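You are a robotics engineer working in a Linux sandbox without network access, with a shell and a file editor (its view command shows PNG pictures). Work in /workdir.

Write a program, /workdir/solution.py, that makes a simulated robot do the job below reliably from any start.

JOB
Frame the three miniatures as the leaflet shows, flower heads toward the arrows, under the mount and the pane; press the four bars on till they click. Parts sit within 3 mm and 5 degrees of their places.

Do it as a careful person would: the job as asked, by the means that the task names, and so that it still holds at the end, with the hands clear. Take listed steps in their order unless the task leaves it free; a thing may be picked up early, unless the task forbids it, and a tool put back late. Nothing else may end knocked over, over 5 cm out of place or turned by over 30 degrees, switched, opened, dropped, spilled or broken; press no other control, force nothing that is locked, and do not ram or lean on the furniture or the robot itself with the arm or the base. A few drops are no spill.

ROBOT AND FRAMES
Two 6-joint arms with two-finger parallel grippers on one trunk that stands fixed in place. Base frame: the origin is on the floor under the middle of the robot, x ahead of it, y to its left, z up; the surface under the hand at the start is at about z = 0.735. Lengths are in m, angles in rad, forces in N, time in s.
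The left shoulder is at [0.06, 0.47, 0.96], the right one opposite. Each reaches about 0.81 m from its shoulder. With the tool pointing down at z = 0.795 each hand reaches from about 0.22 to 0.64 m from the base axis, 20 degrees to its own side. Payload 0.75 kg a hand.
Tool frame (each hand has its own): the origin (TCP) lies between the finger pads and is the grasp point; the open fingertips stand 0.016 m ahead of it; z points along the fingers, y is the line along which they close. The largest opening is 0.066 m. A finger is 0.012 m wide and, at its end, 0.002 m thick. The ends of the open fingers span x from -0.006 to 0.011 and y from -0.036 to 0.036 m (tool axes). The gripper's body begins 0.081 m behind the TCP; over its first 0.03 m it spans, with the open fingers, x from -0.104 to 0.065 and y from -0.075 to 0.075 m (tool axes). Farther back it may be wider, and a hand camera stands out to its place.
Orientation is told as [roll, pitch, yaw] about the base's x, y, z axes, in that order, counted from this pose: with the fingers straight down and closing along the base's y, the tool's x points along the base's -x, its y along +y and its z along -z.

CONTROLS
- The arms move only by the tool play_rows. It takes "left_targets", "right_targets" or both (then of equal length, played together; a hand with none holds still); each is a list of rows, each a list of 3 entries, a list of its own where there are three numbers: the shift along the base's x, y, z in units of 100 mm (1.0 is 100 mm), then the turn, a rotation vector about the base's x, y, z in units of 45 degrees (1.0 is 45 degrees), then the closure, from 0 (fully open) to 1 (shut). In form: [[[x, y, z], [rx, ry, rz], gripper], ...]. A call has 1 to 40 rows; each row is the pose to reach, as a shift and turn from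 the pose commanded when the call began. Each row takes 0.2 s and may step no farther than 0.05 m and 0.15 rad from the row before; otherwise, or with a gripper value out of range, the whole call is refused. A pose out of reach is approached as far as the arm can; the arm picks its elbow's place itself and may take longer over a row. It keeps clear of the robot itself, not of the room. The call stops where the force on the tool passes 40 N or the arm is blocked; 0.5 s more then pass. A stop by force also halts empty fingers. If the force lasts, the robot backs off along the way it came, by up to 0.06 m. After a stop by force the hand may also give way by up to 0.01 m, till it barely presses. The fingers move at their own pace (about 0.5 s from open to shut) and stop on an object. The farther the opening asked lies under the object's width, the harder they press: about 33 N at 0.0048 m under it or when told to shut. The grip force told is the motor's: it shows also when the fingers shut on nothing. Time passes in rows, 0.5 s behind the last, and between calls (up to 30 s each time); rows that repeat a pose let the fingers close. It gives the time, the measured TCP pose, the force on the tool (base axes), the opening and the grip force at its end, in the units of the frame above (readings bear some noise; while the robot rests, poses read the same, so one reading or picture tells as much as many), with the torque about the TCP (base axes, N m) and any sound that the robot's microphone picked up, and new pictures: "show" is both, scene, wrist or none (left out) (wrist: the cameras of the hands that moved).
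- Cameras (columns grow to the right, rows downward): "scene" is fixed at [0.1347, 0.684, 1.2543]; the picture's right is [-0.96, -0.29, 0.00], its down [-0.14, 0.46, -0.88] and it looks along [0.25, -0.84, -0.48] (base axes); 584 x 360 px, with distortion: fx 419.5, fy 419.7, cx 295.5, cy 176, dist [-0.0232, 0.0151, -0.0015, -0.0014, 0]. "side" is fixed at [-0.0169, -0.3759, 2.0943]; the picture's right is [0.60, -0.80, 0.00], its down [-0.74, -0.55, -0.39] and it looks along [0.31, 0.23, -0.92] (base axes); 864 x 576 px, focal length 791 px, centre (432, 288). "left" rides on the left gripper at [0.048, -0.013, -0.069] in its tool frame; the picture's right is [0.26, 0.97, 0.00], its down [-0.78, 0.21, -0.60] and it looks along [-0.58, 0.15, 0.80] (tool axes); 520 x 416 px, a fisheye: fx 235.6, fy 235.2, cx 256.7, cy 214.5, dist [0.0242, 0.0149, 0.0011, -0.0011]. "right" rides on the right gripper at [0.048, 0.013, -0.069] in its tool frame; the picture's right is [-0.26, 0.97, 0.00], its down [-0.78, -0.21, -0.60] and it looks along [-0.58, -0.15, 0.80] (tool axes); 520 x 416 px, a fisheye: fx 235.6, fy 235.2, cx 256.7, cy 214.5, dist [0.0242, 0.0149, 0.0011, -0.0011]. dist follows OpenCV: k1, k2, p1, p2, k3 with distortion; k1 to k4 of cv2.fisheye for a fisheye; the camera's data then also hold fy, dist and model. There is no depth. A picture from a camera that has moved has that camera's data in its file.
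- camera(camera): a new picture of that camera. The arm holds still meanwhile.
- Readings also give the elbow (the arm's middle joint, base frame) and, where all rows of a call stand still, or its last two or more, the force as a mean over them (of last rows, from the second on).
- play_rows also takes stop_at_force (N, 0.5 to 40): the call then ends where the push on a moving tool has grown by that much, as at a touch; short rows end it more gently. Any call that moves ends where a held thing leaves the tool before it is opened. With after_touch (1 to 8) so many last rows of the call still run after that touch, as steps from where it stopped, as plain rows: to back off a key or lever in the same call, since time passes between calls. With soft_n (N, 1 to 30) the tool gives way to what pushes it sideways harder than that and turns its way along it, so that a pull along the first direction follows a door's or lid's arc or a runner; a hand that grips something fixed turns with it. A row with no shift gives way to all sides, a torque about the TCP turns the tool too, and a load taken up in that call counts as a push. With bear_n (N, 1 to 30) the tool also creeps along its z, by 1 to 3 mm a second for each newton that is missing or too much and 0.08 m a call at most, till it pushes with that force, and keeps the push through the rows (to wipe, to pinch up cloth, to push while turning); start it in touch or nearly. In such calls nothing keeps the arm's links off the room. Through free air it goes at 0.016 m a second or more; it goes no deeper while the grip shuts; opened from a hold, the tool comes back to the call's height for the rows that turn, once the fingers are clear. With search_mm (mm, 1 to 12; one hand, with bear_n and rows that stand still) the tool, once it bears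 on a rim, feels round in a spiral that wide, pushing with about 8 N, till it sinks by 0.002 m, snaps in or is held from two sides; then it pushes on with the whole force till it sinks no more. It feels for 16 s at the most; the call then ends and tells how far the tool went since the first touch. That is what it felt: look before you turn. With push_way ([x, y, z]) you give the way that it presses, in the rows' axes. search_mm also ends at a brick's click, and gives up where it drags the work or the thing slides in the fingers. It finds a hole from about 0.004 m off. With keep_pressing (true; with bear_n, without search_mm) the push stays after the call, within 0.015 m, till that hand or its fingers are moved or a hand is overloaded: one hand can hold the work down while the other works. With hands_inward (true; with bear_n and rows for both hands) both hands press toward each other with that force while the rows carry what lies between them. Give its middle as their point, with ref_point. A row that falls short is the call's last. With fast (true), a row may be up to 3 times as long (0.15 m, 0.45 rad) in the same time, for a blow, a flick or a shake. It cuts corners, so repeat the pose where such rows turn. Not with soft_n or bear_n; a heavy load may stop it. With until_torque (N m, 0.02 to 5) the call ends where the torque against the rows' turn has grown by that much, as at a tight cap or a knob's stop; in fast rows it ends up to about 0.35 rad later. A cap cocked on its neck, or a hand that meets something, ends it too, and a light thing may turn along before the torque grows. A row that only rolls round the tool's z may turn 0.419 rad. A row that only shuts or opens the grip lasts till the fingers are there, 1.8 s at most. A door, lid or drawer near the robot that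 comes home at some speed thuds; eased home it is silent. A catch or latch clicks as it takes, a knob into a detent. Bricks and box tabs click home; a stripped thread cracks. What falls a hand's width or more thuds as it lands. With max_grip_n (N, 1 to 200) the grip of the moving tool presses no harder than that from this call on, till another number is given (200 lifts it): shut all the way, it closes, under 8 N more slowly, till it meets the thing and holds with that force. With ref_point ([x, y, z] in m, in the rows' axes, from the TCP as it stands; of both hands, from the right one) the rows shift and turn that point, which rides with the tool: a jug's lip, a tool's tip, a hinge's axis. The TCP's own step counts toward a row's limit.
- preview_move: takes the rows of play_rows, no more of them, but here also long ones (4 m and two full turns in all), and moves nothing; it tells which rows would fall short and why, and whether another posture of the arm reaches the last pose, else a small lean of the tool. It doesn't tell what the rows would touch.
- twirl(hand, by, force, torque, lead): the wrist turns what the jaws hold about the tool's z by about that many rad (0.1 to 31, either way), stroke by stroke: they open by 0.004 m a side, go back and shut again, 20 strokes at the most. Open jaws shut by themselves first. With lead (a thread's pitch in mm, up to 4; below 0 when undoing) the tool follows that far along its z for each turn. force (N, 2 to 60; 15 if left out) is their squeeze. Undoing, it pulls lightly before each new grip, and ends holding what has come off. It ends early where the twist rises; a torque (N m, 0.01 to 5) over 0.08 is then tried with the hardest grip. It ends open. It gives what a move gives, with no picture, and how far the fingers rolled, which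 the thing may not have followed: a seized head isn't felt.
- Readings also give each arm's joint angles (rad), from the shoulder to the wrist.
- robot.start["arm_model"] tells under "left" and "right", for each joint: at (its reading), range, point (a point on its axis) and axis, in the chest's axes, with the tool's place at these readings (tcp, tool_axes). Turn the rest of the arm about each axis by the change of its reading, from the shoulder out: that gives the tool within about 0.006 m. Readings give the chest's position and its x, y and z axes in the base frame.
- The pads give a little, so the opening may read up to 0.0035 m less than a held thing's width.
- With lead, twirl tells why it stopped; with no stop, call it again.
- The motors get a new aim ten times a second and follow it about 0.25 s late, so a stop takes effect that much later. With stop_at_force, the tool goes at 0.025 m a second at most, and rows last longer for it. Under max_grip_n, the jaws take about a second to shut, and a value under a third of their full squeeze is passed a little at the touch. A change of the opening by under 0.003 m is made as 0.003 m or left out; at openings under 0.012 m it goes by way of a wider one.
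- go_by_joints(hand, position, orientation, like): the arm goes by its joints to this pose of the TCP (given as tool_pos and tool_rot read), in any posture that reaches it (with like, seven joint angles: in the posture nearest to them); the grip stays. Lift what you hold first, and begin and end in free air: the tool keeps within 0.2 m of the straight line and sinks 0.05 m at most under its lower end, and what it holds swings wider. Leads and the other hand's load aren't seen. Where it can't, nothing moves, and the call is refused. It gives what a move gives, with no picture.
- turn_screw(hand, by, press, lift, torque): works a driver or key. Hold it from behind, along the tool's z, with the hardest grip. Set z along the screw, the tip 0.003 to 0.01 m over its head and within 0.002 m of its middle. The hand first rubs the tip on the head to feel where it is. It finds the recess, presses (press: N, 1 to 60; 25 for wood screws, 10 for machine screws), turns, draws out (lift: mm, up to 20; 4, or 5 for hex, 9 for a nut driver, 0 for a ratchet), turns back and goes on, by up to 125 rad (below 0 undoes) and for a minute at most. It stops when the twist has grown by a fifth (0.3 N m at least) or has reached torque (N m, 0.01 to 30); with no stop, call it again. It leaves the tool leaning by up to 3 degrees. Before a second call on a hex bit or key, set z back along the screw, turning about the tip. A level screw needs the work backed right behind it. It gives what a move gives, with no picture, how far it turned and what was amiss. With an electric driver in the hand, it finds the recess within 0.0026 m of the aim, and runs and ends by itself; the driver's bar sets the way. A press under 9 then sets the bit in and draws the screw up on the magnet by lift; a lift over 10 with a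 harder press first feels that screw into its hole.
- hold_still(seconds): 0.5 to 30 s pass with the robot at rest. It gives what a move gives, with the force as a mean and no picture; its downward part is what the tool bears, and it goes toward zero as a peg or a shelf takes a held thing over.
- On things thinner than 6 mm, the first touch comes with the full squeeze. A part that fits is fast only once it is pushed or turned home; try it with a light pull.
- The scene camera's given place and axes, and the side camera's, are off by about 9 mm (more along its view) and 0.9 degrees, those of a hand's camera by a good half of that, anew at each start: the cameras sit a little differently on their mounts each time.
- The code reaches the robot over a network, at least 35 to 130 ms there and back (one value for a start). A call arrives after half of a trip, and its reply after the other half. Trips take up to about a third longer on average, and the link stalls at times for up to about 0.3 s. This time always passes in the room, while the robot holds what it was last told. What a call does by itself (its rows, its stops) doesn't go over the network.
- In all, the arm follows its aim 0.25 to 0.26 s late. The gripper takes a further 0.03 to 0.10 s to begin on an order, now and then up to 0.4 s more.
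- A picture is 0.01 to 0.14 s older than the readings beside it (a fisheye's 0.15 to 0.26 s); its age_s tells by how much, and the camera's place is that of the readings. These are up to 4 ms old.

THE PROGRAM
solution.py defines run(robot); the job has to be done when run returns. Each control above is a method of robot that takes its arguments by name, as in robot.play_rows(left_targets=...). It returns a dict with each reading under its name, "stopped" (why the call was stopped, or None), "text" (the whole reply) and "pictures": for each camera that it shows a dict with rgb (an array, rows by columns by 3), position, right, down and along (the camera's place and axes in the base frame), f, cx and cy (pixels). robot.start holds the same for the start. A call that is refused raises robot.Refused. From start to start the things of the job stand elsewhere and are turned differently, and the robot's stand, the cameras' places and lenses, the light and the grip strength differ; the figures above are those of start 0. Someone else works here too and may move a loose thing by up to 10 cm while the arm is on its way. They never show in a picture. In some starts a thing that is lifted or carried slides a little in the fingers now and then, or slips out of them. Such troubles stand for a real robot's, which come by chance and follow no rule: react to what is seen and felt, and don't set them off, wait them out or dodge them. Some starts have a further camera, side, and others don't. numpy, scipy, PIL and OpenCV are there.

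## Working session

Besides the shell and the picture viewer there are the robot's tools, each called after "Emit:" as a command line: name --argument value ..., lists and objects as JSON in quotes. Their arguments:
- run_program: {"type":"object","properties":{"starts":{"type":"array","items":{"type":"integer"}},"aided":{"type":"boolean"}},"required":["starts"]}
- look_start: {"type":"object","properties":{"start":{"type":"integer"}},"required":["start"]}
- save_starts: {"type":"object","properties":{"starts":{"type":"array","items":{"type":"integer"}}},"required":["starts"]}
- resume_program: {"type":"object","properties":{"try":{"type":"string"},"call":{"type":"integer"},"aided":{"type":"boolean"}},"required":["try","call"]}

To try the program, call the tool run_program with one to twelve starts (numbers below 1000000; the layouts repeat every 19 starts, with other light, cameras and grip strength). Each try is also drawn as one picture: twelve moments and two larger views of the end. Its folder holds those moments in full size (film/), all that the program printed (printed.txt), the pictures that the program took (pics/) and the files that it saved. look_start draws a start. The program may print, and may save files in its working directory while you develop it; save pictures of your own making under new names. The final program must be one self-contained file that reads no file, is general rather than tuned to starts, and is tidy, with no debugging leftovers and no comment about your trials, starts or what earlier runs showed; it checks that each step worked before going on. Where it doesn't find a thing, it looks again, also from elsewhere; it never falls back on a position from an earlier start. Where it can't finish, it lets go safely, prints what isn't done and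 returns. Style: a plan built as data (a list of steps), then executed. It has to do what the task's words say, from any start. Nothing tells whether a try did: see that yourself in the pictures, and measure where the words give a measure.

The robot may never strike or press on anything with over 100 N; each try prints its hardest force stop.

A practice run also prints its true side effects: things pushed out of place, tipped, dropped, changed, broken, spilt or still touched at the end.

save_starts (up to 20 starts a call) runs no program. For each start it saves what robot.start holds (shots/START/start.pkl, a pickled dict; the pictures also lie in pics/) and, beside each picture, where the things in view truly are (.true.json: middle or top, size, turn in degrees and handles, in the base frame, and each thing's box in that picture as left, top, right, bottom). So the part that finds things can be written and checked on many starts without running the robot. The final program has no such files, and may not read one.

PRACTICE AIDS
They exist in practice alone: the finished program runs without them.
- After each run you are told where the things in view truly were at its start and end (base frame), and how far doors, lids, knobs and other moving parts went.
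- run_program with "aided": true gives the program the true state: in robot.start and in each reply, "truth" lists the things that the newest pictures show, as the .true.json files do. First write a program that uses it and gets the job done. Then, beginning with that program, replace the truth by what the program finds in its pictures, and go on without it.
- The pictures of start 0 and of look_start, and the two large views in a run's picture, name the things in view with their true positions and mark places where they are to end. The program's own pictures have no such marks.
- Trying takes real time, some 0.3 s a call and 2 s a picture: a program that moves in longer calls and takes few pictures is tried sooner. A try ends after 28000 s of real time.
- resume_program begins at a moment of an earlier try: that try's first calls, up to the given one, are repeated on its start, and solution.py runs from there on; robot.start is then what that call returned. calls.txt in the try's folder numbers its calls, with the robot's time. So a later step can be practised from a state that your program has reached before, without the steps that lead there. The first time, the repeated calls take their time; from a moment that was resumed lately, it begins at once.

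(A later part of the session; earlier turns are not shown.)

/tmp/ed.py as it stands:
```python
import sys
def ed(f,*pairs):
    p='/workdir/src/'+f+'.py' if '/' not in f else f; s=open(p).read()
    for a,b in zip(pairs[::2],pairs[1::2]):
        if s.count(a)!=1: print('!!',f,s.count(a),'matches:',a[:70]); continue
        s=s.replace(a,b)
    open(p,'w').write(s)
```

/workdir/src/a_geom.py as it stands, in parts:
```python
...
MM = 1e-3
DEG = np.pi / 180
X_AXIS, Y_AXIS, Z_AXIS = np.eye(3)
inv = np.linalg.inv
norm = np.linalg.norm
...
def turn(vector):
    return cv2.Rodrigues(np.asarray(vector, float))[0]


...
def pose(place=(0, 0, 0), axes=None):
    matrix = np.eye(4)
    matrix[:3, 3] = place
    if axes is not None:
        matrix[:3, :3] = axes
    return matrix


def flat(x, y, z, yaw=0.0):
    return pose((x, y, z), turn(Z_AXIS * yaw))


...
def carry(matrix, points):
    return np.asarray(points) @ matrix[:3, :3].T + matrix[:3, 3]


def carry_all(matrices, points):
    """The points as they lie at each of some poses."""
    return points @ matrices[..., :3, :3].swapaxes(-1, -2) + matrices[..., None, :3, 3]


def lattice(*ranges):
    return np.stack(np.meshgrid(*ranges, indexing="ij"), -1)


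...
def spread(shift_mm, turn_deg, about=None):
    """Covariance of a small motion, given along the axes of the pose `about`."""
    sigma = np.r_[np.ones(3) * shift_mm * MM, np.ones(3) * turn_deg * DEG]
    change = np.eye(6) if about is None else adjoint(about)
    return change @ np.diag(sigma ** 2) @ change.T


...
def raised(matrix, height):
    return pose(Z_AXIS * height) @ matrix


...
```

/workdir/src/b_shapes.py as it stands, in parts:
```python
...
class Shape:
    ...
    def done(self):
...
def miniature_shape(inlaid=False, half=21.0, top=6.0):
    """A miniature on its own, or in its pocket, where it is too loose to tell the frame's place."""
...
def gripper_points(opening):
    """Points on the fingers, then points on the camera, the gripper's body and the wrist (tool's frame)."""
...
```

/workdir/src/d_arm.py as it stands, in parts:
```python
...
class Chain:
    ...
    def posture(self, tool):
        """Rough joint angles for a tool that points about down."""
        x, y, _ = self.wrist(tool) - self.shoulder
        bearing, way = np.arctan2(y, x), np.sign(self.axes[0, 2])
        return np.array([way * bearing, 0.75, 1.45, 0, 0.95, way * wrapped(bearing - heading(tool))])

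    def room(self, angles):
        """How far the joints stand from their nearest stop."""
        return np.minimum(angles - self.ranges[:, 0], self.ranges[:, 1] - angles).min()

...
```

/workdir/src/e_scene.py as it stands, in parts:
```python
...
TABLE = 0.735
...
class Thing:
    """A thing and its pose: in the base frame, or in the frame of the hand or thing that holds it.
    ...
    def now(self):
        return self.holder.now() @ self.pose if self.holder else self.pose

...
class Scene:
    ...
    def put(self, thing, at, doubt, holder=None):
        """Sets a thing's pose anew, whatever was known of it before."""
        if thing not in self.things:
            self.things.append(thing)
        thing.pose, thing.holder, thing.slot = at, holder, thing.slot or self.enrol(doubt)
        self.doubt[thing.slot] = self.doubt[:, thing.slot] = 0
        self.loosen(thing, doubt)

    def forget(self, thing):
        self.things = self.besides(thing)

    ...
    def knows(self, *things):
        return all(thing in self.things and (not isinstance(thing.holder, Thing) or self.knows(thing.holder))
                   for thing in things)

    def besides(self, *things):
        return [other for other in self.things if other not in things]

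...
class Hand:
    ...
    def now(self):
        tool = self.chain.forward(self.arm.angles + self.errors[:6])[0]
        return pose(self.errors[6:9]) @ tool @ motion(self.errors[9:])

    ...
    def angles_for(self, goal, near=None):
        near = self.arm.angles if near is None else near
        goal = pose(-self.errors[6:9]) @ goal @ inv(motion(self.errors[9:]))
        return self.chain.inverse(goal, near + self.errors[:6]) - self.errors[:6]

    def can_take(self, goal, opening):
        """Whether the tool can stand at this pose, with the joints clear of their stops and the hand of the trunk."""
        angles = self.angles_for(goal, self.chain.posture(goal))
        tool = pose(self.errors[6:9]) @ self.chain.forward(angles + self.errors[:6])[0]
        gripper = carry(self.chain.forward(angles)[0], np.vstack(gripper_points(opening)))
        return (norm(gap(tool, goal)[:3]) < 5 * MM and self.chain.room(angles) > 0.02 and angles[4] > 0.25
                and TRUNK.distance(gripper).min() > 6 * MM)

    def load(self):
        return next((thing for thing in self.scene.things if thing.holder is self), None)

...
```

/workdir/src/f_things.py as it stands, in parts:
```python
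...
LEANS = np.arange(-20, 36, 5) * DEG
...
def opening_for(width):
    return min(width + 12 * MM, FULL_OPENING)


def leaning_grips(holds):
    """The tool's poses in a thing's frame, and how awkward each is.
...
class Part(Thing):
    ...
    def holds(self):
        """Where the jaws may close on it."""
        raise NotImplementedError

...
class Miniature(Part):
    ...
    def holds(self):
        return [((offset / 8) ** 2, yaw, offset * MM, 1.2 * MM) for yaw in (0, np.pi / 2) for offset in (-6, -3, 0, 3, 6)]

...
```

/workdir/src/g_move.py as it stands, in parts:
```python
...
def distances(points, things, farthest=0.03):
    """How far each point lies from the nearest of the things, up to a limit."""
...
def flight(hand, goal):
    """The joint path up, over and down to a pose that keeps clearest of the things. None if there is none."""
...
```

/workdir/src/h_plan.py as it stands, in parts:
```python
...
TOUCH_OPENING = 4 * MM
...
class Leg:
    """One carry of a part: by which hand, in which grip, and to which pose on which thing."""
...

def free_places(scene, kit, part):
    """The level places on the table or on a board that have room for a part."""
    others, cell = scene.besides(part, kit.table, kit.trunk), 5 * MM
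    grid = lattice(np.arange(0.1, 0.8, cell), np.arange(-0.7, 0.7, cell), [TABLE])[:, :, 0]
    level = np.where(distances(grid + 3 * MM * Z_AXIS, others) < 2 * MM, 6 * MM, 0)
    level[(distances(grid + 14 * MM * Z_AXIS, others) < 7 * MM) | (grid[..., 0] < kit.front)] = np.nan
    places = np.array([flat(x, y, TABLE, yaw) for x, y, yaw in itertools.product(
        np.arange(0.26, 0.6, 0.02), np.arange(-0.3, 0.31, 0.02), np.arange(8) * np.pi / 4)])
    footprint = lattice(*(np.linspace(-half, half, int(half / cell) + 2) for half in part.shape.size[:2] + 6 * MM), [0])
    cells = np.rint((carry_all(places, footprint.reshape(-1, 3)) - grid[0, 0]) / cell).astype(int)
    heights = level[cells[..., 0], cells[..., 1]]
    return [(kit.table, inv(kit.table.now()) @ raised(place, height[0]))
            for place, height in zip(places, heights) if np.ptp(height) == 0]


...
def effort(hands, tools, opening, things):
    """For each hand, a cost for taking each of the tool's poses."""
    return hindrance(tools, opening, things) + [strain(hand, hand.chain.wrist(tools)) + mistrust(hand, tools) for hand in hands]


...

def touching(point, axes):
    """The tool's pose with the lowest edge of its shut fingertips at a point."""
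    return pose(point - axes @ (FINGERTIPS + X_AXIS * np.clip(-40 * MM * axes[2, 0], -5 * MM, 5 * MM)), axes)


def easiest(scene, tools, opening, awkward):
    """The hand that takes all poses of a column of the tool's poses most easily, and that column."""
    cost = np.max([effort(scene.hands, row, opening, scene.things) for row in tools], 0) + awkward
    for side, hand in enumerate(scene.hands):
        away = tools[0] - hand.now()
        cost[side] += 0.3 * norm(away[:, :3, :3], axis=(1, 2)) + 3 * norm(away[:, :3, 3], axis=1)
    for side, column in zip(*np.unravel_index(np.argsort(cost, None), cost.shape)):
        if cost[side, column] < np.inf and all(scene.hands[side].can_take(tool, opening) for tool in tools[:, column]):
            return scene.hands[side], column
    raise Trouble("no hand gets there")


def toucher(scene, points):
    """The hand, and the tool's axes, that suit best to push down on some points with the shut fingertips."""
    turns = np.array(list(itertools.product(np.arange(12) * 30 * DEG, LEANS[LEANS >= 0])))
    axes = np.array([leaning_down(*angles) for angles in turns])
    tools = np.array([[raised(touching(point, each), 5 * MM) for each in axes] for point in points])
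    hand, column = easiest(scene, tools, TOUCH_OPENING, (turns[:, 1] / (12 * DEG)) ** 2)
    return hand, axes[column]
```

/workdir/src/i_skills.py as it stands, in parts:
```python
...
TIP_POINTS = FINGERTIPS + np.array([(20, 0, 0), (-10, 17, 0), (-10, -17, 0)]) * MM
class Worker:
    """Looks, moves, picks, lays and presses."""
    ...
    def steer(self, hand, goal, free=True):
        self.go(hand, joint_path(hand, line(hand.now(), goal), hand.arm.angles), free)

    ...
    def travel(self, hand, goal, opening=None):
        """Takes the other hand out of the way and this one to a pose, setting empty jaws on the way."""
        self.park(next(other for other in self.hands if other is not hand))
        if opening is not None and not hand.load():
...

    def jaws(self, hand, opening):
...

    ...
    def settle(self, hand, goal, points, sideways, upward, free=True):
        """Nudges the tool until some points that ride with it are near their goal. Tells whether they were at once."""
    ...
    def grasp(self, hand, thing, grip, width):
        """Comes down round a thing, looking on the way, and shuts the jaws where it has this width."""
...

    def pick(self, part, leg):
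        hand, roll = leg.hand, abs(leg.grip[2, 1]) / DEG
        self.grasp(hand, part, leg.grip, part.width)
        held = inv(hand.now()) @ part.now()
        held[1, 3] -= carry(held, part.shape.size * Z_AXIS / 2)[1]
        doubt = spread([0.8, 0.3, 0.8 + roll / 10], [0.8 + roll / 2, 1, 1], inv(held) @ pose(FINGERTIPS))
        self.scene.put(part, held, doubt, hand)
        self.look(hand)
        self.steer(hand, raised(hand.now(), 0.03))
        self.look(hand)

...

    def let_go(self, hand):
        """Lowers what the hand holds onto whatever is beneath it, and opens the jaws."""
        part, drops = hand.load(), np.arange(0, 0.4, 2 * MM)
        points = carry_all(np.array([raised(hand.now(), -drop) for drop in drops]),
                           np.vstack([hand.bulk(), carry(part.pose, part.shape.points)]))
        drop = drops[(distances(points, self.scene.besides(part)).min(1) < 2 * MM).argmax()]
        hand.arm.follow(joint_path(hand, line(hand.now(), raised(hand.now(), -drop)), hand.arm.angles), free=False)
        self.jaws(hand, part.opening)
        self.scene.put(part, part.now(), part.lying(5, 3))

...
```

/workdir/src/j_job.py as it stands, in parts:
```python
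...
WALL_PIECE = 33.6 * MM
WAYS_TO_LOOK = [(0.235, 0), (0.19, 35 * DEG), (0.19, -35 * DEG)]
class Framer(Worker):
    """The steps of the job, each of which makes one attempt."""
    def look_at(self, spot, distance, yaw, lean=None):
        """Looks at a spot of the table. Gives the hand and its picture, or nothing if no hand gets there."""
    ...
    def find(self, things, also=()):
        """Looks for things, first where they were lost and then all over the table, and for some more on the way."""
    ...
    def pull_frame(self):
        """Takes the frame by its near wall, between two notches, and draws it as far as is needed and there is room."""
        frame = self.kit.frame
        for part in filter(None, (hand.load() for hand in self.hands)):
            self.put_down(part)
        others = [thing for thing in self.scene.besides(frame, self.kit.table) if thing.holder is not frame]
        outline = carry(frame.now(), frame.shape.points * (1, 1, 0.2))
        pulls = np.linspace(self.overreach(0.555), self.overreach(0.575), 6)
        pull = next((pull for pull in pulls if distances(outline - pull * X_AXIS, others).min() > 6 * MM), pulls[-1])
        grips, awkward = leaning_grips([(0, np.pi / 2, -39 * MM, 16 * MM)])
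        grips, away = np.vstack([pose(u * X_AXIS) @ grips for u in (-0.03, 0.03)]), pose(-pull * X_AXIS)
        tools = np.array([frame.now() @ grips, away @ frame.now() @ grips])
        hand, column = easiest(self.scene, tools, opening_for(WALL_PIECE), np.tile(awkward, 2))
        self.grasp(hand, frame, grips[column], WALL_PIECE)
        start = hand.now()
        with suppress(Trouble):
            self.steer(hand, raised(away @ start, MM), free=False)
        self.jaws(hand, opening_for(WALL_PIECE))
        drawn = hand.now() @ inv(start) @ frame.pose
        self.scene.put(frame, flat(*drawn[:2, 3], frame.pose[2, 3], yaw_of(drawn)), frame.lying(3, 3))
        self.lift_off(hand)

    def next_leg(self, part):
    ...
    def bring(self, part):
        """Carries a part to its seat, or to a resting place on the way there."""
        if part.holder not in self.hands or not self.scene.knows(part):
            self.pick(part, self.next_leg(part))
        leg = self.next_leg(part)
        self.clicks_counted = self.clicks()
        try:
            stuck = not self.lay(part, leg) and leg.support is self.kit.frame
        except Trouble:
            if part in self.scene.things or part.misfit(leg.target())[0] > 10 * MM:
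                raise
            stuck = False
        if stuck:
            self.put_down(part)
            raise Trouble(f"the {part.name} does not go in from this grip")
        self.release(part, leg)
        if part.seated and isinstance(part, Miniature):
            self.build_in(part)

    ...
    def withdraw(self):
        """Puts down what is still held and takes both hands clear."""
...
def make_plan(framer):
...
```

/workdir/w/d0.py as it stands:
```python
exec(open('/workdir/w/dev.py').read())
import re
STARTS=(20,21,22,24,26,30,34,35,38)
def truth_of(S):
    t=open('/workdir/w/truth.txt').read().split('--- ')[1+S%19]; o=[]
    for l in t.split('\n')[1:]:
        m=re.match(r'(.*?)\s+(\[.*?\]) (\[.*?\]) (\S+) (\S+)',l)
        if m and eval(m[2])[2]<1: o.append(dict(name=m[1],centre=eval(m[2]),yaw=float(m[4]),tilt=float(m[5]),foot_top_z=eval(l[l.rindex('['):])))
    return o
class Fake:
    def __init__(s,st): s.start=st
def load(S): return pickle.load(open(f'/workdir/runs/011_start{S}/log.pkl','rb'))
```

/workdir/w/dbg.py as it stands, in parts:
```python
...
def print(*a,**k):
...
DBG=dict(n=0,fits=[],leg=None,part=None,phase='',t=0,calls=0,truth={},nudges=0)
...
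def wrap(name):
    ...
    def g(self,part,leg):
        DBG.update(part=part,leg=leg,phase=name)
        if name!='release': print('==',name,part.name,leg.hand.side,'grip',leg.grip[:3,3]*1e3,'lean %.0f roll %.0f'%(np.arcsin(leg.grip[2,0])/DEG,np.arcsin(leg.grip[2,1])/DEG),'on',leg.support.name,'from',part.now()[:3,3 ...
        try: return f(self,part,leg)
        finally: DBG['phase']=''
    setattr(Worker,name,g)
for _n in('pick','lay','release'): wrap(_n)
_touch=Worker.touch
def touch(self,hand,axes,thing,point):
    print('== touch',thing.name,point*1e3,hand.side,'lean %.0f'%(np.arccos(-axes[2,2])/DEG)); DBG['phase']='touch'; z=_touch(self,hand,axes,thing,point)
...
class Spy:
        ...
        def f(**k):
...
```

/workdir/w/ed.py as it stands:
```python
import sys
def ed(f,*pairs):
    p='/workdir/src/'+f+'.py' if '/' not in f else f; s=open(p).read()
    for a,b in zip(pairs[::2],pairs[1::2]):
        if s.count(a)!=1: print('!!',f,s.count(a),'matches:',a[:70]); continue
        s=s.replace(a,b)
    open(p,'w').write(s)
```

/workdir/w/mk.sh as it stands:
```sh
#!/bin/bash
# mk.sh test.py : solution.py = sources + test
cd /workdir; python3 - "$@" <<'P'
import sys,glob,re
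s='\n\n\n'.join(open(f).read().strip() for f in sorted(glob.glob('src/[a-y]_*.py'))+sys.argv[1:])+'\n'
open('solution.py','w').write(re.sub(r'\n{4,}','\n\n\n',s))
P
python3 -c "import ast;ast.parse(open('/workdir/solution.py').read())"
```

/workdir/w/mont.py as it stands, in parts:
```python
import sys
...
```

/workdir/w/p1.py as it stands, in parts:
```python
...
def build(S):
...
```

```bash
cd /workdir/w; cp -r ../src old5; python3 - <<'E'
from ed import ed
ed('h_plan','''def free_places(scene, kit, part):
    """The level places on the table or on a board that have room for a part."""''','''def free_places(scene, kit, part, margin=6 * MM):
    """The level places on the table or on a board that have room for a part."""''',
'for half in part.shape.size[:2] + 6 * MM), [0])','for half in part.shape.size[:2] + margin), [0])',
'''def easiest(scene, tools, opening, awkward):
    """The hand that takes all poses of a column of the tool's poses most easily, and that column."""
    cost = np.max([effort(scene.hands, row, opening, scene.things) for row in tools], 0) + awkward
    for side, hand in enumerate(scene.hands):
''','''def easiest(hands, tools, opening, things, awkward=0):
    """The hand that takes all poses of a column of the tool's poses most easily, and that column."""
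    cost = np.max([effort(hands, row, opening, things) for row in tools], 0) + awkward
    for side, hand in enumerate(hands):
''','''all(scene.hands[side].can_take(tool, opening) for tool in tools[:, column]):
            return scene.hands[side], column''','''all(hands[side].can_take(tool, opening) for tool in tools[:, column]):
            return hands[side], column''',
'easiest(scene, tools, TOUCH_OPENING, (turns[:, 1] / (12 * DEG)) ** 2)','easiest(scene.hands, tools, TOUCH_OPENING, scene.things, (turns[:, 1] / (12 * DEG)) ** 2)',
'''def touching(point, axes):''','''def tipped(upset, grip):
    """The lowest pose over a level place from which a part in this grip falls over, and how far it drops from there."""
    fingers, body = gripper_points(upset.opening)
    options = []
    for axes in upset.tips:
        tip = pose(axes=axes) @ pose(-upset.shape.hull.mean(0))
        lowest = carry(tip, upset.shape.hull)[:, 2].min()
        lift = max(MM - lowest, 3 * MM - carry(tip @ grip, fingers)[:, 2].min(), 13 * MM - carry(tip @ grip, body)[:, 2].min())
        options.append((raised(tip, lift), lift + lowest))
    return min(options, key=lambda option: option[1])


def touching(point, axes):''')
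ed('j_job','easiest(self.scene, tools, opening_for(WALL_PIECE), np.tile(awkward, 2))','easiest(self.hands, tools, opening_for(WALL_PIECE), self.scene.things, np.tile(awkward, 2))',
'''            self.pick(part, self.next_leg(part))
''','''            leg = self.next_leg(part)
            self.pick(leg.hand, part, leg.grip)
''')
ed('i_skills','''    def pick(self, part, leg):
        hand, roll = leg.hand, abs(leg.grip[2, 1]) / DEG
        self.grasp(hand, part, leg.grip, part.width)
''','''    def pick(self, hand, part, grip):
        roll = abs(grip[2, 1]) / DEG
        self.grasp(hand, part, grip, part.width)
''','''    def let_go(self, hand):''','''    def turn_over(self, upset):
        """Takes up a part that has fallen over, tips it past its balance on a free place and lets it down there."""
        others = self.scene.besides(upset)
        if upset.holder not in self.hands:
            grips, awkward = leaning_grips(upset.holds())
            awkward += [(tipped(upset, grip)[1] / (6 * MM)) ** 2 for grip in grips]
            hand, column = easiest(self.hands, [upset.now() @ grips], upset.opening, others, awkward)
            self.pick(hand, upset, grips[column])
        hand, grip = upset.holder, inv(upset.pose)
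        places = np.reshape([support.now() @ place for support, place in free_places(self.scene, self.kit, upset, 0.022)], (-1, 4, 4))
        tools = [places @ tipped(upset, grip)[0] @ grip, places @ grip]
        goal = tools[0][easiest([hand], tools, upset.opening, others)[1]]
        self.travel(hand, raised(goal, 0.01))
        self.settle(hand, goal, TIP_POINTS, 4 * MM, 1.2 * MM, free=False)
        self.jaws(hand, upset.opening)
        self.scene.forget(upset)
        upset.original.lost_at = upset.now()
        self.steer(hand, raised(pose(-0.03 * goal[:3, 2] * (1, 1, 0)) @ goal, 5 * MM))

    def let_go(self, hand):''')
ed('h_plan','''    for side, hand in enumerate(hands):
        away''','''    for side, hand in enumerate(hands):
        away''','all(hands[side].can_take(tool, opening) for tool in tools[:, column])','all(hands[side].can_take(row[column], opening) for row in tools)')
ed('/workdir/w/dbg.py','''for _n in('pick','lay','release'): wrap(_n)''','''for _n in('pick','lay','release'): wrap(_n)
_pick=Worker.pick
Worker.pick=lambda self,hand,part,grip:_pick(self,part,Leg(hand,grip,self.kit.table,inv(self.kit.table.now())@part.now()))''',
'try: return f(self,part,leg)',"try: return f(self,leg.hand,part,leg.grip) if name=='pick' else f(self,part,leg)")
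E
cat > x11.py <<'E'
def run(robot):
    robot=Spy(robot); F=Framer(robot); kit=F.kit
    for step in make_plan(F)[:4]:
        if 'read' not in step.name: step.attempt()
    def pics(spot):
        for way in WAYS_TO_LOOK:
            hand,view=F.look_at(spot,*way)
            if hand: print('  pic',DBG['n'])
    def tip(part,tips,holds):
        part.tips,part.original,part.holds=tips,part,lambda:holds
        for _ in range(3):
            try:
                if not F.scene.knows(part): F.find([part])
                F.turn_over(part); break
            except Trouble as e: print('trouble %s'%e)
        h=[h for h in F.hands if norm(h.now()[:3,3]-part.lost_at[:3,3])<.1]
        if h: print('released %s at %s q %s tool z %s'%(part.name,part.lost_at[:3,3]*1e3,h[0].arm.angles,h[0].now()[:3,2]))
        pics(part.lost_at[:2,3])
    tip(kit.miniatures[0],[turn(a*s*110*DEG) for a in(X_AXIS,Y_AXIS) for s in(1,-1)],[(0,yaw,o*MM,1.2*MM) for yaw in(0,np.pi/2) for o in(-12,12)])
    ob=Thing('x',miniature_shape(),np.eye(4)); ob.shape=miniature_shape(True); ob.shape.boxes*=1.6; ob.shape.done(); F.scene.put(ob,flat(*kit.miniatures[0].lost_at[:2,3],TABLE),spread(1,1))
    for bar in(kit.short_bars[0],kit.long_bars[0]):
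        u=bar.shape.size[0]
        tip(bar,[turn(X_AXIS*s*75*DEG) for s in(1,-1)],[(0,0,o*u,5*MM) for o in(-.45,.45)])
        ob=Thing('x',miniature_shape(True),np.eye(4)); ob.shape.boxes*=1.6; ob.shape.done(); F.scene.put(ob,flat(*bar.lost_at[:2,3],TABLE),spread(1,1))
    F.withdraw()
E
cd ..; w/mk.sh w/dbg.py w/x11.py; python3 -c "
import pickle
s=pickle.load(open('shots/1/start.pkl','rb')); print(s['arm_model']['left']['range'])"
```

```text
[[-3.05433, 3.05433], [-1.81514, 1.22173], [0.0, 0.0], [0.03491, 3.10669], [-3.05433, 3.05433], [-1.8326, 2.19911], [-3.05433, 3.05433]]
```

Emit:
run_program --starts '[1,7]' --aided true

```text
start 1: the program crashed; ended at 112 s after 41 calls; force stops 0; side effects: mini cosmos is still touched; picture: runs/022_start1/film.png
truly, at the start (base frame, m): triple picture frame middle [0.404, -0.03, 0.751], turned -85.0 degrees; pink cosmos miniature middle [0.327, 0.173, 0.749], turned -83.0 degrees; purple agapanthus miniature middle [0.308, 0.331, 0.749], turned -83.0 degrees; yellow daisy miniature middle [0.318, 0.252, 0.749], turned -83.0 degrees; green window mount middle [0.402, 0.262, 0.75], turned -83.0 degrees; clear pane middle [0.491, 0.272, 0.75], turned -83.0 degrees; long frame bar middle [0.496, -0.154, 0.746], turned 89.0 degrees; long frame bar middle [0.4, -0.317, 0.747], turned -96.0 degrees; short frame bar middle [0.293, -0.298, 0.747], turned 72.0 degrees; short frame bar middle [0.277, -0.182, 0.747], turned -142.0 degrees; board for frame bars middle [0.375, -0.314, 0.738], turned -96.0 degrees; board for pictures middle [0.402, 0.262, 0.742], turned -83.0 degrees; leaflet middle [0.622, -0.035, 0.882], turned -90.0 degrees
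truly, at the end (base frame, m): triple picture frame middle [0.404, -0.03, 0.751], turned -85.0 degrees; pink cosmos miniature middle [0.327, 0.173, 0.779], turned -83.0 degrees; purple agapanthus miniature middle [0.308, 0.331, 0.749], turned -83.0 degrees; yellow daisy miniature middle [0.318, 0.252, 0.749], turned -83.0 degrees; green window mount middle [0.402, 0.262, 0.75], turned -83.0 degrees; clear pane middle [0.491, 0.272, 0.75], turned -83.0 degrees; long frame bar middle [0.496, -0.154, 0.746], turned 89.0 degrees; long frame bar middle [0.4, -0.317, 0.747], turned -96.0 degrees; short frame bar middle [0.293, -0.298, 0.747], turned 72.0 degrees; short frame bar middle [0.277, -0.182, 0.747], turned -142.0 degrees; board for pictures middle [0.402, 0.262, 0.742], turned -83.0 degrees; board for frame bars middle [0.375, -0.314, 0.738], turned -96.0 degrees; leaflet middle [0.622, -0.035, 0.882], turned -90.0 degrees; drilled board for florets middle [0.51, 0.285, 0.477], turned -90.0 degrees
trouble no hand gets there
trouble no hand gets there
trouble no hand gets there
Traceback (most recent call last):
  File "solution.py", line 2155, in run
    tip(kit.miniatures[0],[turn(a*s*110*DEG) for a in(X_AXIS,Y_AXIS) for s in(1,-1)],[(0,yaw,o*MM,1.2*MM) for yaw in(0,np.pi/2) for o in(-12,12)])
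    ~~~^^^^^^^^^^^^^^^^^^^^^^^^^^^^^^^^^^^^^^^^^^^^^^^^^^^^^^^^^^^^^^^^^^^^^^^^^^^^^^^^^^^^^^^^^^^^^^^^^^^^^^^^^^^^^^^^^^^^^^^^^^^^^^^^^^^^^^^^^^^
  File "solution.py", line 2152, in tip
    h=[h for h in F.hands if norm(h.now()[:3,3]-part.lost_at[:3,3])<.1]
                                                ~~~~~~~~~~~~^^^^^^
TypeError: 'NoneType' object is not subscriptable

start 7: the program crashed; ended at 132 s after 54 calls; force stops 0; side effects: mini cosmos is still touched; picture: runs/022_start7/film.png
truly, at the start (base frame, m): triple picture frame middle [0.473, 0.077, 0.751], turned -95.0 degrees; pink cosmos miniature middle [0.38, 0.283, 0.749], turned -85.0 degrees; purple agapanthus miniature middle [0.366, 0.442, 0.749], turned -85.0 degrees; yellow daisy miniature middle [0.373, 0.363, 0.749], turned -85.0 degrees; green window mount middle [0.458, 0.37, 0.75], turned -85.0 degrees; clear pane middle [0.547, 0.377, 0.75], turned -85.0 degrees; long frame bar middle [0.617, -0.18, 0.746], turned -179.0 degrees; long frame bar middle [0.475, -0.22, 0.747], turned -90.0 degrees; short frame bar middle [0.307, -0.222, 0.745], turned 113.0 degrees; short frame bar middle [0.324, 0.022, 0.741], turned 156.0 degrees; board for pictures middle [0.458, 0.37, 0.742], turned -85.0 degrees; leaflet middle [0.672, 0.065, 0.882], turned -90.0 degrees; board for frame bars middle [0.45, -0.22, 0.738], turned -90.0 degrees
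truly, at the end (base frame, m): triple picture frame middle [0.473, 0.077, 0.751], turned -95.0 degrees; pink cosmos miniature middle [0.378, 0.283, 0.776], turned -86.0 degrees; purple agapanthus miniature middle [0.366, 0.442, 0.749], turned -85.0 degrees; yellow daisy miniature middle [0.373, 0.363, 0.749], turned -85.0 degrees; green window mount middle [0.458, 0.37, 0.75], turned -85.0 degrees; clear pane middle [0.547, 0.377, 0.75], turned -85.0 degrees; long frame bar middle [0.617, -0.18, 0.746], turned -179.0 degrees; long frame bar middle [0.475, -0.22, 0.747], turned -90.0 degrees; short frame bar middle [0.307, -0.222, 0.745], turned 113.0 degrees; short frame bar middle [0.324, 0.022, 0.741], turned 156.0 degrees; board for pictures middle [0.458, 0.37, 0.742], turned -85.0 degrees; leaflet middle [0.672, 0.065, 0.882], turned -90.0 degrees; board for frame bars middle [0.45, -0.22, 0.738], turned -90.0 degrees
trouble the left hand has no clear way to its goal
trouble the left hand has no clear way to its goal
trouble the left hand has no clear way to its goal
Traceback (most recent call last):
  File "solution.py", line 2155, in run
    tip(kit.miniatures[0],[turn(a*s*110*DEG) for a in(X_AXIS,Y_AXIS) for s in(1,-1)],[(0,yaw,o*MM,1.2*MM) for yaw in(0,np.pi/2) for o in(-12,12)])
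    ~~~^^^^^^^^^^^^^^^^^^^^^^^^^^^^^^^^^^^^^^^^^^^^^^^^^^^^^^^^^^^^^^^^^^^^^^^^^^^^^^^^^^^^^^^^^^^^^^^^^^^^^^^^^^^^^^^^^^^^^^^^^^^^^^^^^^^^^^^^^^^
  File "solution.py", line 2152, in tip
    h=[h for h in F.hands if norm(h.now()[:3,3]-part.lost_at[:3,3])<.1]
                                                ~~~~~~~~~~~~^^^^^^
TypeError: 'NoneType' object is not subscriptable
```

```bash
cd /workdir/w; cat p1.py | head -50; ls ../shots | tr '\n' ' '; head -c 900 truth.txt
```

```text
exec(open('/workdir/w/d0.py').read())
def build(S):
    st=pickle.load(open(f'/workdir/shots/{S}/start.pkl','rb')); sc=Scene(); H=[Hand(Fake(st),sc,s) for s in('left','right')]; K=Kit(); tiny=spread(.01,.01)
    for t in(K.table,K.trunk): sc.put(t,t.rest,tiny)
    L,Sh=list(K.long_bars),list(K.short_bars)
    for t in truth_of(S):
        n=t['name']; c=np.array(t['centre']); y=t['yaw']*DEG; z=t['foot_top_z'][0]; at=flat(c[0],c[1],z,y)
        if 'triple' in n: th=K.frame
        elif 'for pictures' in n: th=K.boards[0]; th.shape=board_shape(stands=True)
        elif 'board' in n: th=K.boards[1]
        elif 'leaflet' in n:
            if K.leaflet in sc.things: continue
            th=K.leaflet; at=flat(c[0]-.06,c[1],0,y)@th.rest
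        elif 'miniature' in n: k=['pink','purple','yellow'].index(n.split()[0]); th=K.miniatures[k]; th.seats=(flat(.06*(k-1),0,.0138),)
        elif 'mount' in n: th=K.mount
        elif 'pane' in n: th=K.pane
        elif 'long' in n: th=L.pop(0); at=flat(c[0],c[1],max(c[2]-.0063,TABLE+.006*(t['tilt']>0)),y)
        elif 'short' in n: th=Sh.pop(0); at=flat(c[0],c[1],max(c[2]-.0063,TABLE+.006*(t['tilt']>0)),y+np.pi/2)
        else: continue
        sc.put(th,at,tiny)
    K.front=min(carry(t.now(),t.shape.hull)[:,0].min() for t in sc.besides(K.table,K.trunk))
    return sc,H,K
if __name__=='__main__':
  for S in [int(a) for a in sys.argv[1:]] or range(19):
    sc,H,K=build(S); t0=time.time(); s='%d:'%S; tiny=spread(.01,.01)
    if S==16: K.frame.pose=pose((-.08,0,0))@K.frame.pose
    for p in K.miniatures+[K.mount,K.pane]+K.bars:
        s+=' '+''.join(w[:2] for w in p.name.split()[:2])+'['
        for k in range(4):
            taken=[q.pose[:3,3] for q in K.bars if q.seated]
            goals=[(K.frame,x) for x in p.seats if all(norm(x[:3,3]-t)>.01 for t in taken)]
            c,leg=route(sc,p,goals)
            if c>2*LEG_COST: c,leg=route(sc,p,goals,resting_places(sc,K,p))
            if leg is None: s+='NONE'; break
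            s+='%s%.0f/%.0f'%(leg.hand.side[0],c-10,np.arcsin(leg.grip[2,0])/DEG)+('' if abs(leg.grip[2,1])<.01 else 'roll%.0f'%(np.arcsin(leg.grip[2,1])/DEG))
            sc.put(p,leg.place,tiny,leg.support)
            if leg.support is K.frame: p.seated=True; break
            s+='(%d,%d,%d) '%(*(p.now()[:2,3]*1e3),yaw_of(p.now())/DEG)
        if p in K.bars or p is K.pane:
            h,ax=best_touch(sc,[carry(p.now(),p.shape.size*Z_AXIS)]); s+=' '+(h.side[0].upper()+'%.0f'%(np.arccos(-ax[2,2])/DEG) if h else 'NOTOUCH')
        s+=']'
    print(s,'%.0fs'%(time.time()-t0),flush=True)
0 1 10 11 12 13 14 15 16 17 18 19 2 3 4 5 6 7 8 9 --- 0
triple picture frame         [0.453, -0.128, 0.751] [0.225, 0.095, 0.031] -82.0 0 [0.735, 0.766] 
pink cosmos miniature        [0.368, 0.078, 0.749] [0.042, 0.042, 0.006] -83.0 0 [0.746, 0.752] 
purple agapanthus miniature  [0.348, 0.237, 0.749] [0.042, 0.042, 0.006] -83.0 0 [0.746, 0.752] 
yellow daisy miniature       [0.358, 0.157, 0.749] [0.042, 0.042, 0.006] -83.0 0 [0.746, 0.752] 
green window mount           [0.442, 0.168, 0.75] [0.19, 0.06, 0.002] -83.0 0 [0.749, 0.751] 
clear pane                   [0.532, 0.179, 0.75] [0.19, 0.06, 0.002] -83.0 0 [0.749, 0.751] 
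long frame bar               [0.557, -0.261, 0.746] [0.225, 0.021, 0.013] -92.0 2 [0.735, 0.757] 
long frame bar               [0.454, -0.428, 0.747] [0.225, 0.021, 0.013] -97.0 0 [0.741, 0.754] 
short frame bar              [0.684, -0.451, 0.741] [0.021, 0.052, 0.013] -102.0 0 [0.735, 0.748] 
short frame bar       
```

```bash
cd /workdir/w; export OMP_NUM_THREADS=1 OPENBLAS_NUM_THREADS=1; cat > p2.py <<'E'
__name__='x'; exec(open('/workdir/w/p1.py').read())
for S in [int(a) for a in sys.argv[1:]] or range(19):
    sc,H,K=build(S); s='%d front %.2f:'%(S,K.front)
    for p in(K.miniatures[0],K.short_bars[0],K.long_bars[0]):
        s+=' %s'%[len(free_places(sc,K,p,m*MM)) for m in(6,12,16,22)]
    print(s)
    p=K.miniatures[0]; p.tips=[turn(a*s*110*DEG) for a in(X_AXIS,Y_AXIS) for s in(1,-1)]
    grips,aw=leaning_grips([(0,yaw,o*MM,1.2*MM) for yaw in(0,np.pi/2) for o in(-12,12)])
    aw+=[(tipped(p,g)[1]/.006)**2 for g in grips]; others=sc.besides(p)
    hand,col=easiest(H,[p.now()@grips],p.opening,others,aw); grip=grips[col]; T,drop=tipped(p,grip)
    hand.arm.angles=hand.angles_for(raised(p.now()@grip,.03),hand.chain.posture(p.now()@grip)); sc.put(p,inv(grip),spread(1,1),hand)
    places=np.array([a.now()@b for a,b in free_places(sc,K,p,.012)]); tools=[places@T@grip,places@grip]
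    c=np.array([effort([hand],r,p.opening,others)[0] for r in tools]); ok=np.isfinite(c).all(0)
    print('  ',hand.side,'lean %.0f drop %.0f'%(np.arcsin(grip[2,0])/DEG,drop*1e3),len(places),np.isfinite(c).sum(1),ok.sum())
    n=0
    for k in np.argsort(c.max(0))[:ok.sum()]:
        if hand.can_take(tools[0][k],p.opening):
            n+=1
            if n<4: print('     ',c[:,k],places[k][:3,3],tools[0][k][:3,2],hand.angles_for(tools[0][k],hand.chain.posture(tools[0][k])),hand.can_take(tools[1][k],p.opening),flight(hand,tools[0][k]) is not None)
    print('   can',n)
E
python3 p2.py 1 7 0 3 10
```

```text
1 front 0.24: [416, 216, 172, 40] [608, 384, 262, 98] [74, 30, 10, 8]
   left lean 35 drop 25 216 [ 7 19] 0
   can 0
7 front 0.28: [568, 356, 340, 96] [868, 458, 376, 276] [80, 40, 20, 8]
   left lean 35 drop 25 356 [25 38] 4
      [1.71 1.41] [0.32 0.12 0.73] [-0.   -0.97 -0.26] [ 0.49  0.72  2.25  2.01  1.23 -2.98] True False
      [1.36 3.16] [0.32 0.1  0.73] [-0.   -0.97 -0.26] [ 0.54  0.73  2.21  2.06  1.21 -2.96] True False
      [1.36 4.37] [0.34 0.1  0.73] [-0.   -0.97 -0.26] [ 0.51  0.74  2.15  2.01  1.19 -2.9 ] True False
   can 3
0 front 0.29: [196, 92, 68, 20] [250, 128, 84, 24] [26, 16, 16, 6]
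   left lean 35 drop 25 92 [0 0] 0
   can 0
3 front 0.35: [120, 56, 40, 24] [138, 80, 62, 20] [0, 0, 0, 0]
   left lean 35 drop 25 56 [4 0] 0
   can 0
10 front 0.18: [444, 264, 228, 76] [704, 328, 280, 172] [92, 42, 28, 24]
   left lean 35 drop 25 264 [ 5 13] 2
   can 0
```

```bash
cd /workdir; python3 w/mont.py w/a.png 4 0.5 $(ls shots/*/pics/*side*.png shots/*/*side*.png 2>/dev/null | head -12); ls shots/*/pics/*side*.png | wc -l; python3 w/mont.py w/b.png 4 0.7 $(ls shots/*/pics/*scene*.png | head -20)
```

```text
20
```

View /workdir/w/a.png

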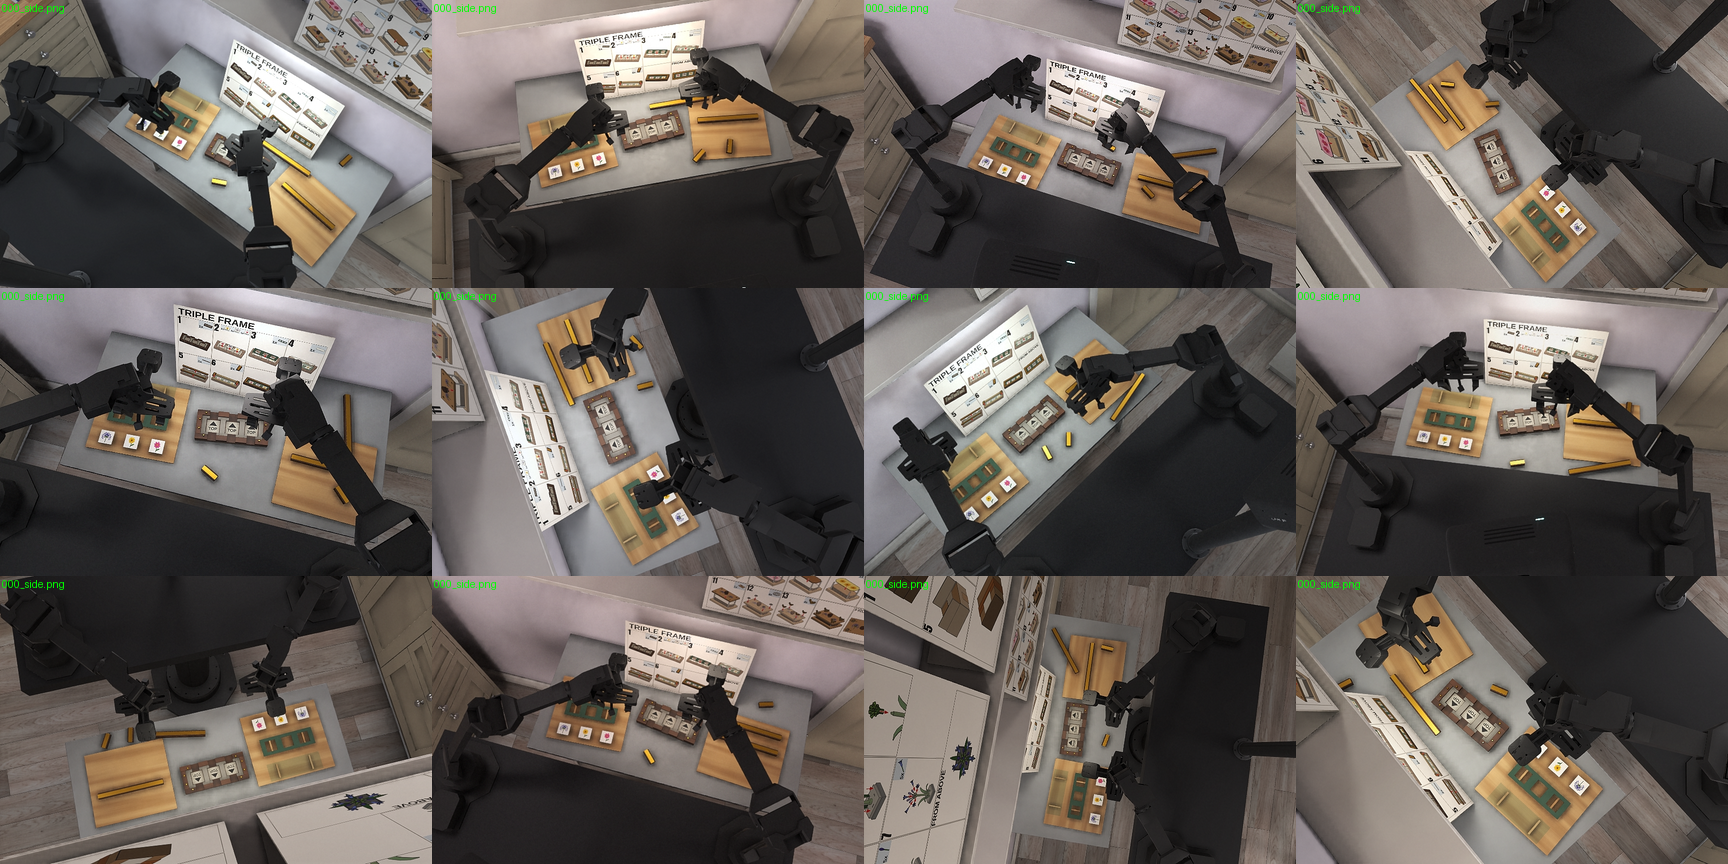

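```bash
cd /workdir/w; export OMP_NUM_THREADS=1 OPENBLAS_NUM_THREADS=1; cat > p2.py <<'E'
__name__='x'; exec(open('/workdir/w/p1.py').read())
def free_places(scene, kit, part, margin=6 * MM):
    others, cell = scene.besides(part, kit.table, kit.trunk), 5 * MM
    ys=np.concatenate([carry(t.now(),t.shape.hull)[:,1] for t in others])
    grid = lattice(np.arange(0.1, 0.8, cell), np.arange(-0.8, 0.8, cell), [TABLE])[:, :, 0]
    level = np.where(distances(grid + 3 * MM * Z_AXIS, others) < 2 * MM, 6 * MM, 0)
    level[(distances(grid + 14 * MM * Z_AXIS, others) < 7 * MM) | (grid[..., 0] < kit.front)|(grid[...,1]<ys.min())|(grid[...,1]>ys.max())] = np.nan
    places = np.array([flat(x, y, TABLE, yaw) for x, y, yaw in itertools.product(
        np.arange(0.26, 0.6, 0.02), np.arange(-0.54, 0.55, 0.02), np.arange(8) * np.pi / 4)])
    footprint = lattice(*(np.linspace(-half, half, int(half / cell) + 2) for half in part.shape.size[:2] + margin), [0])
    cells = np.rint((carry_all(places, footprint.reshape(-1, 3)) - grid[0, 0]) / cell).astype(int)
    heights = level[cells[..., 0], cells[..., 1]]
    return [(kit.table, inv(kit.table.now()) @ raised(place, height[0])) for place, height in zip(places, heights) if np.ptp(height) == 0]
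for S in [int(a) for a in sys.argv[1:]] or range(19):
    sc,H,K=build(S); s='%d:'%S
    p=K.miniatures[0]; p.tips=[turn(a*s*107*DEG) for a in(X_AXIS,Y_AXIS) for s in(1,-1)]
    grips,aw=leaning_grips([(0,0,12*MM,1.2*MM)]); grip=grips[len(LEANS)-1]; T,drop=tipped(p,grip); others=sc.besides(p)
    places=np.array([a.now()@b for a,b in free_places(sc,K,p,.010)])
    for hand in H:
        s+=' | %s'%hand.side
        for lift in(0,.012,.025):
            tools=pose(lift*Z_AXIS)@places@T@grip; c=effort([hand],tools,p.opening,others)[0]
            Q=[hand.chain.room(hand.angles_for(t,hand.chain.posture(t))) for t in tools[np.argsort(c)[:min(60,(c<10).sum())]] if hand.can_take(t,p.opening)]
            s+=' %d/%d/%d'%((c<10).sum(),len(Q),sum(q>.25 for q in Q))
    print(s,len(places),'drop %.0f'%(drop*1e3),flush=True)
E
python3 p2.py
```

```text
0: | left 0/0/0 20/16/6 27/21/6 | right 106/52/20 210/52/31 246/46/33 396 drop 20
1: | left 16/16/0 60/56/16 84/57/26 | right 66/50/9 151/50/25 182/56/28 508 drop 20
2: | left 14/13/0 54/53/13 60/58/23 | right 92/46/5 174/49/11 213/49/11 464 drop 20
3: | left 5/3/0 11/7/0 11/8/0 | right 159/39/28 240/46/34 247/47/37 320 drop 20
4: | left 9/9/9 53/48/34 61/55/37 | right 142/60/32 241/55/39 253/59/54 384 drop 20
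5: | left 21/21/9 63/60/30 83/60/40 | right 113/48/8 207/49/14 258/51/22 616 drop 20
6: | left 7/7/2 26/24/12 27/26/14 | right 71/38/20 145/40/24 155/51/45 240 drop 20
7: | left 29/22/2 79/54/20 97/54/30 | right 114/55/29 198/58/39 206/56/44 404 drop 20
8: | left 44/38/4 124/56/12 192/48/26 | right 117/56/11 208/58/15 244/60/35 768 drop 20
9: | left 48/45/14 136/55/32 160/45/32 | right 92/50/16 179/48/21 220/50/22 748 drop 20
10: | left 55/47/16 134/50/29 157/41/29 | right 81/36/7 150/45/17 187/47/24 632 drop 20
11: | left 8/8/1 35/34/15 36/35/19 | right 41/20/16 138/33/29 168/49/39 252 drop 20
12: | left 12/11/0 45/44/17 53/53/25 | right 71/47/8 179/47/13 214/49/16 436 drop 20
13: | left 18/15/9 65/55/25 91/59/34 | right 140/60/28 251/57/40 286/58/48 536 drop 20
14: | left 24/17/1 48/38/6 65/55/18 | right 112/60/34 193/59/43 199/56/42 368 drop 20
15: | left 33/30/2 130/59/22 168/55/33 | right 87/59/19 176/60/16 208/59/29 684 drop 20
16: | left 20/15/8 50/41/33 57/46/36 | right 120/55/38 204/56/42 226/48/35 392 drop 20
17: | left 13/13/0 59/58/20 60/59/30 | right 86/59/8 167/55/13 200/53/15 444 drop 20
18: | left 18/14/0 72/60/12 78/60/21 | right 92/52/15 167/51/26 171/54/35 312 drop 20
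```

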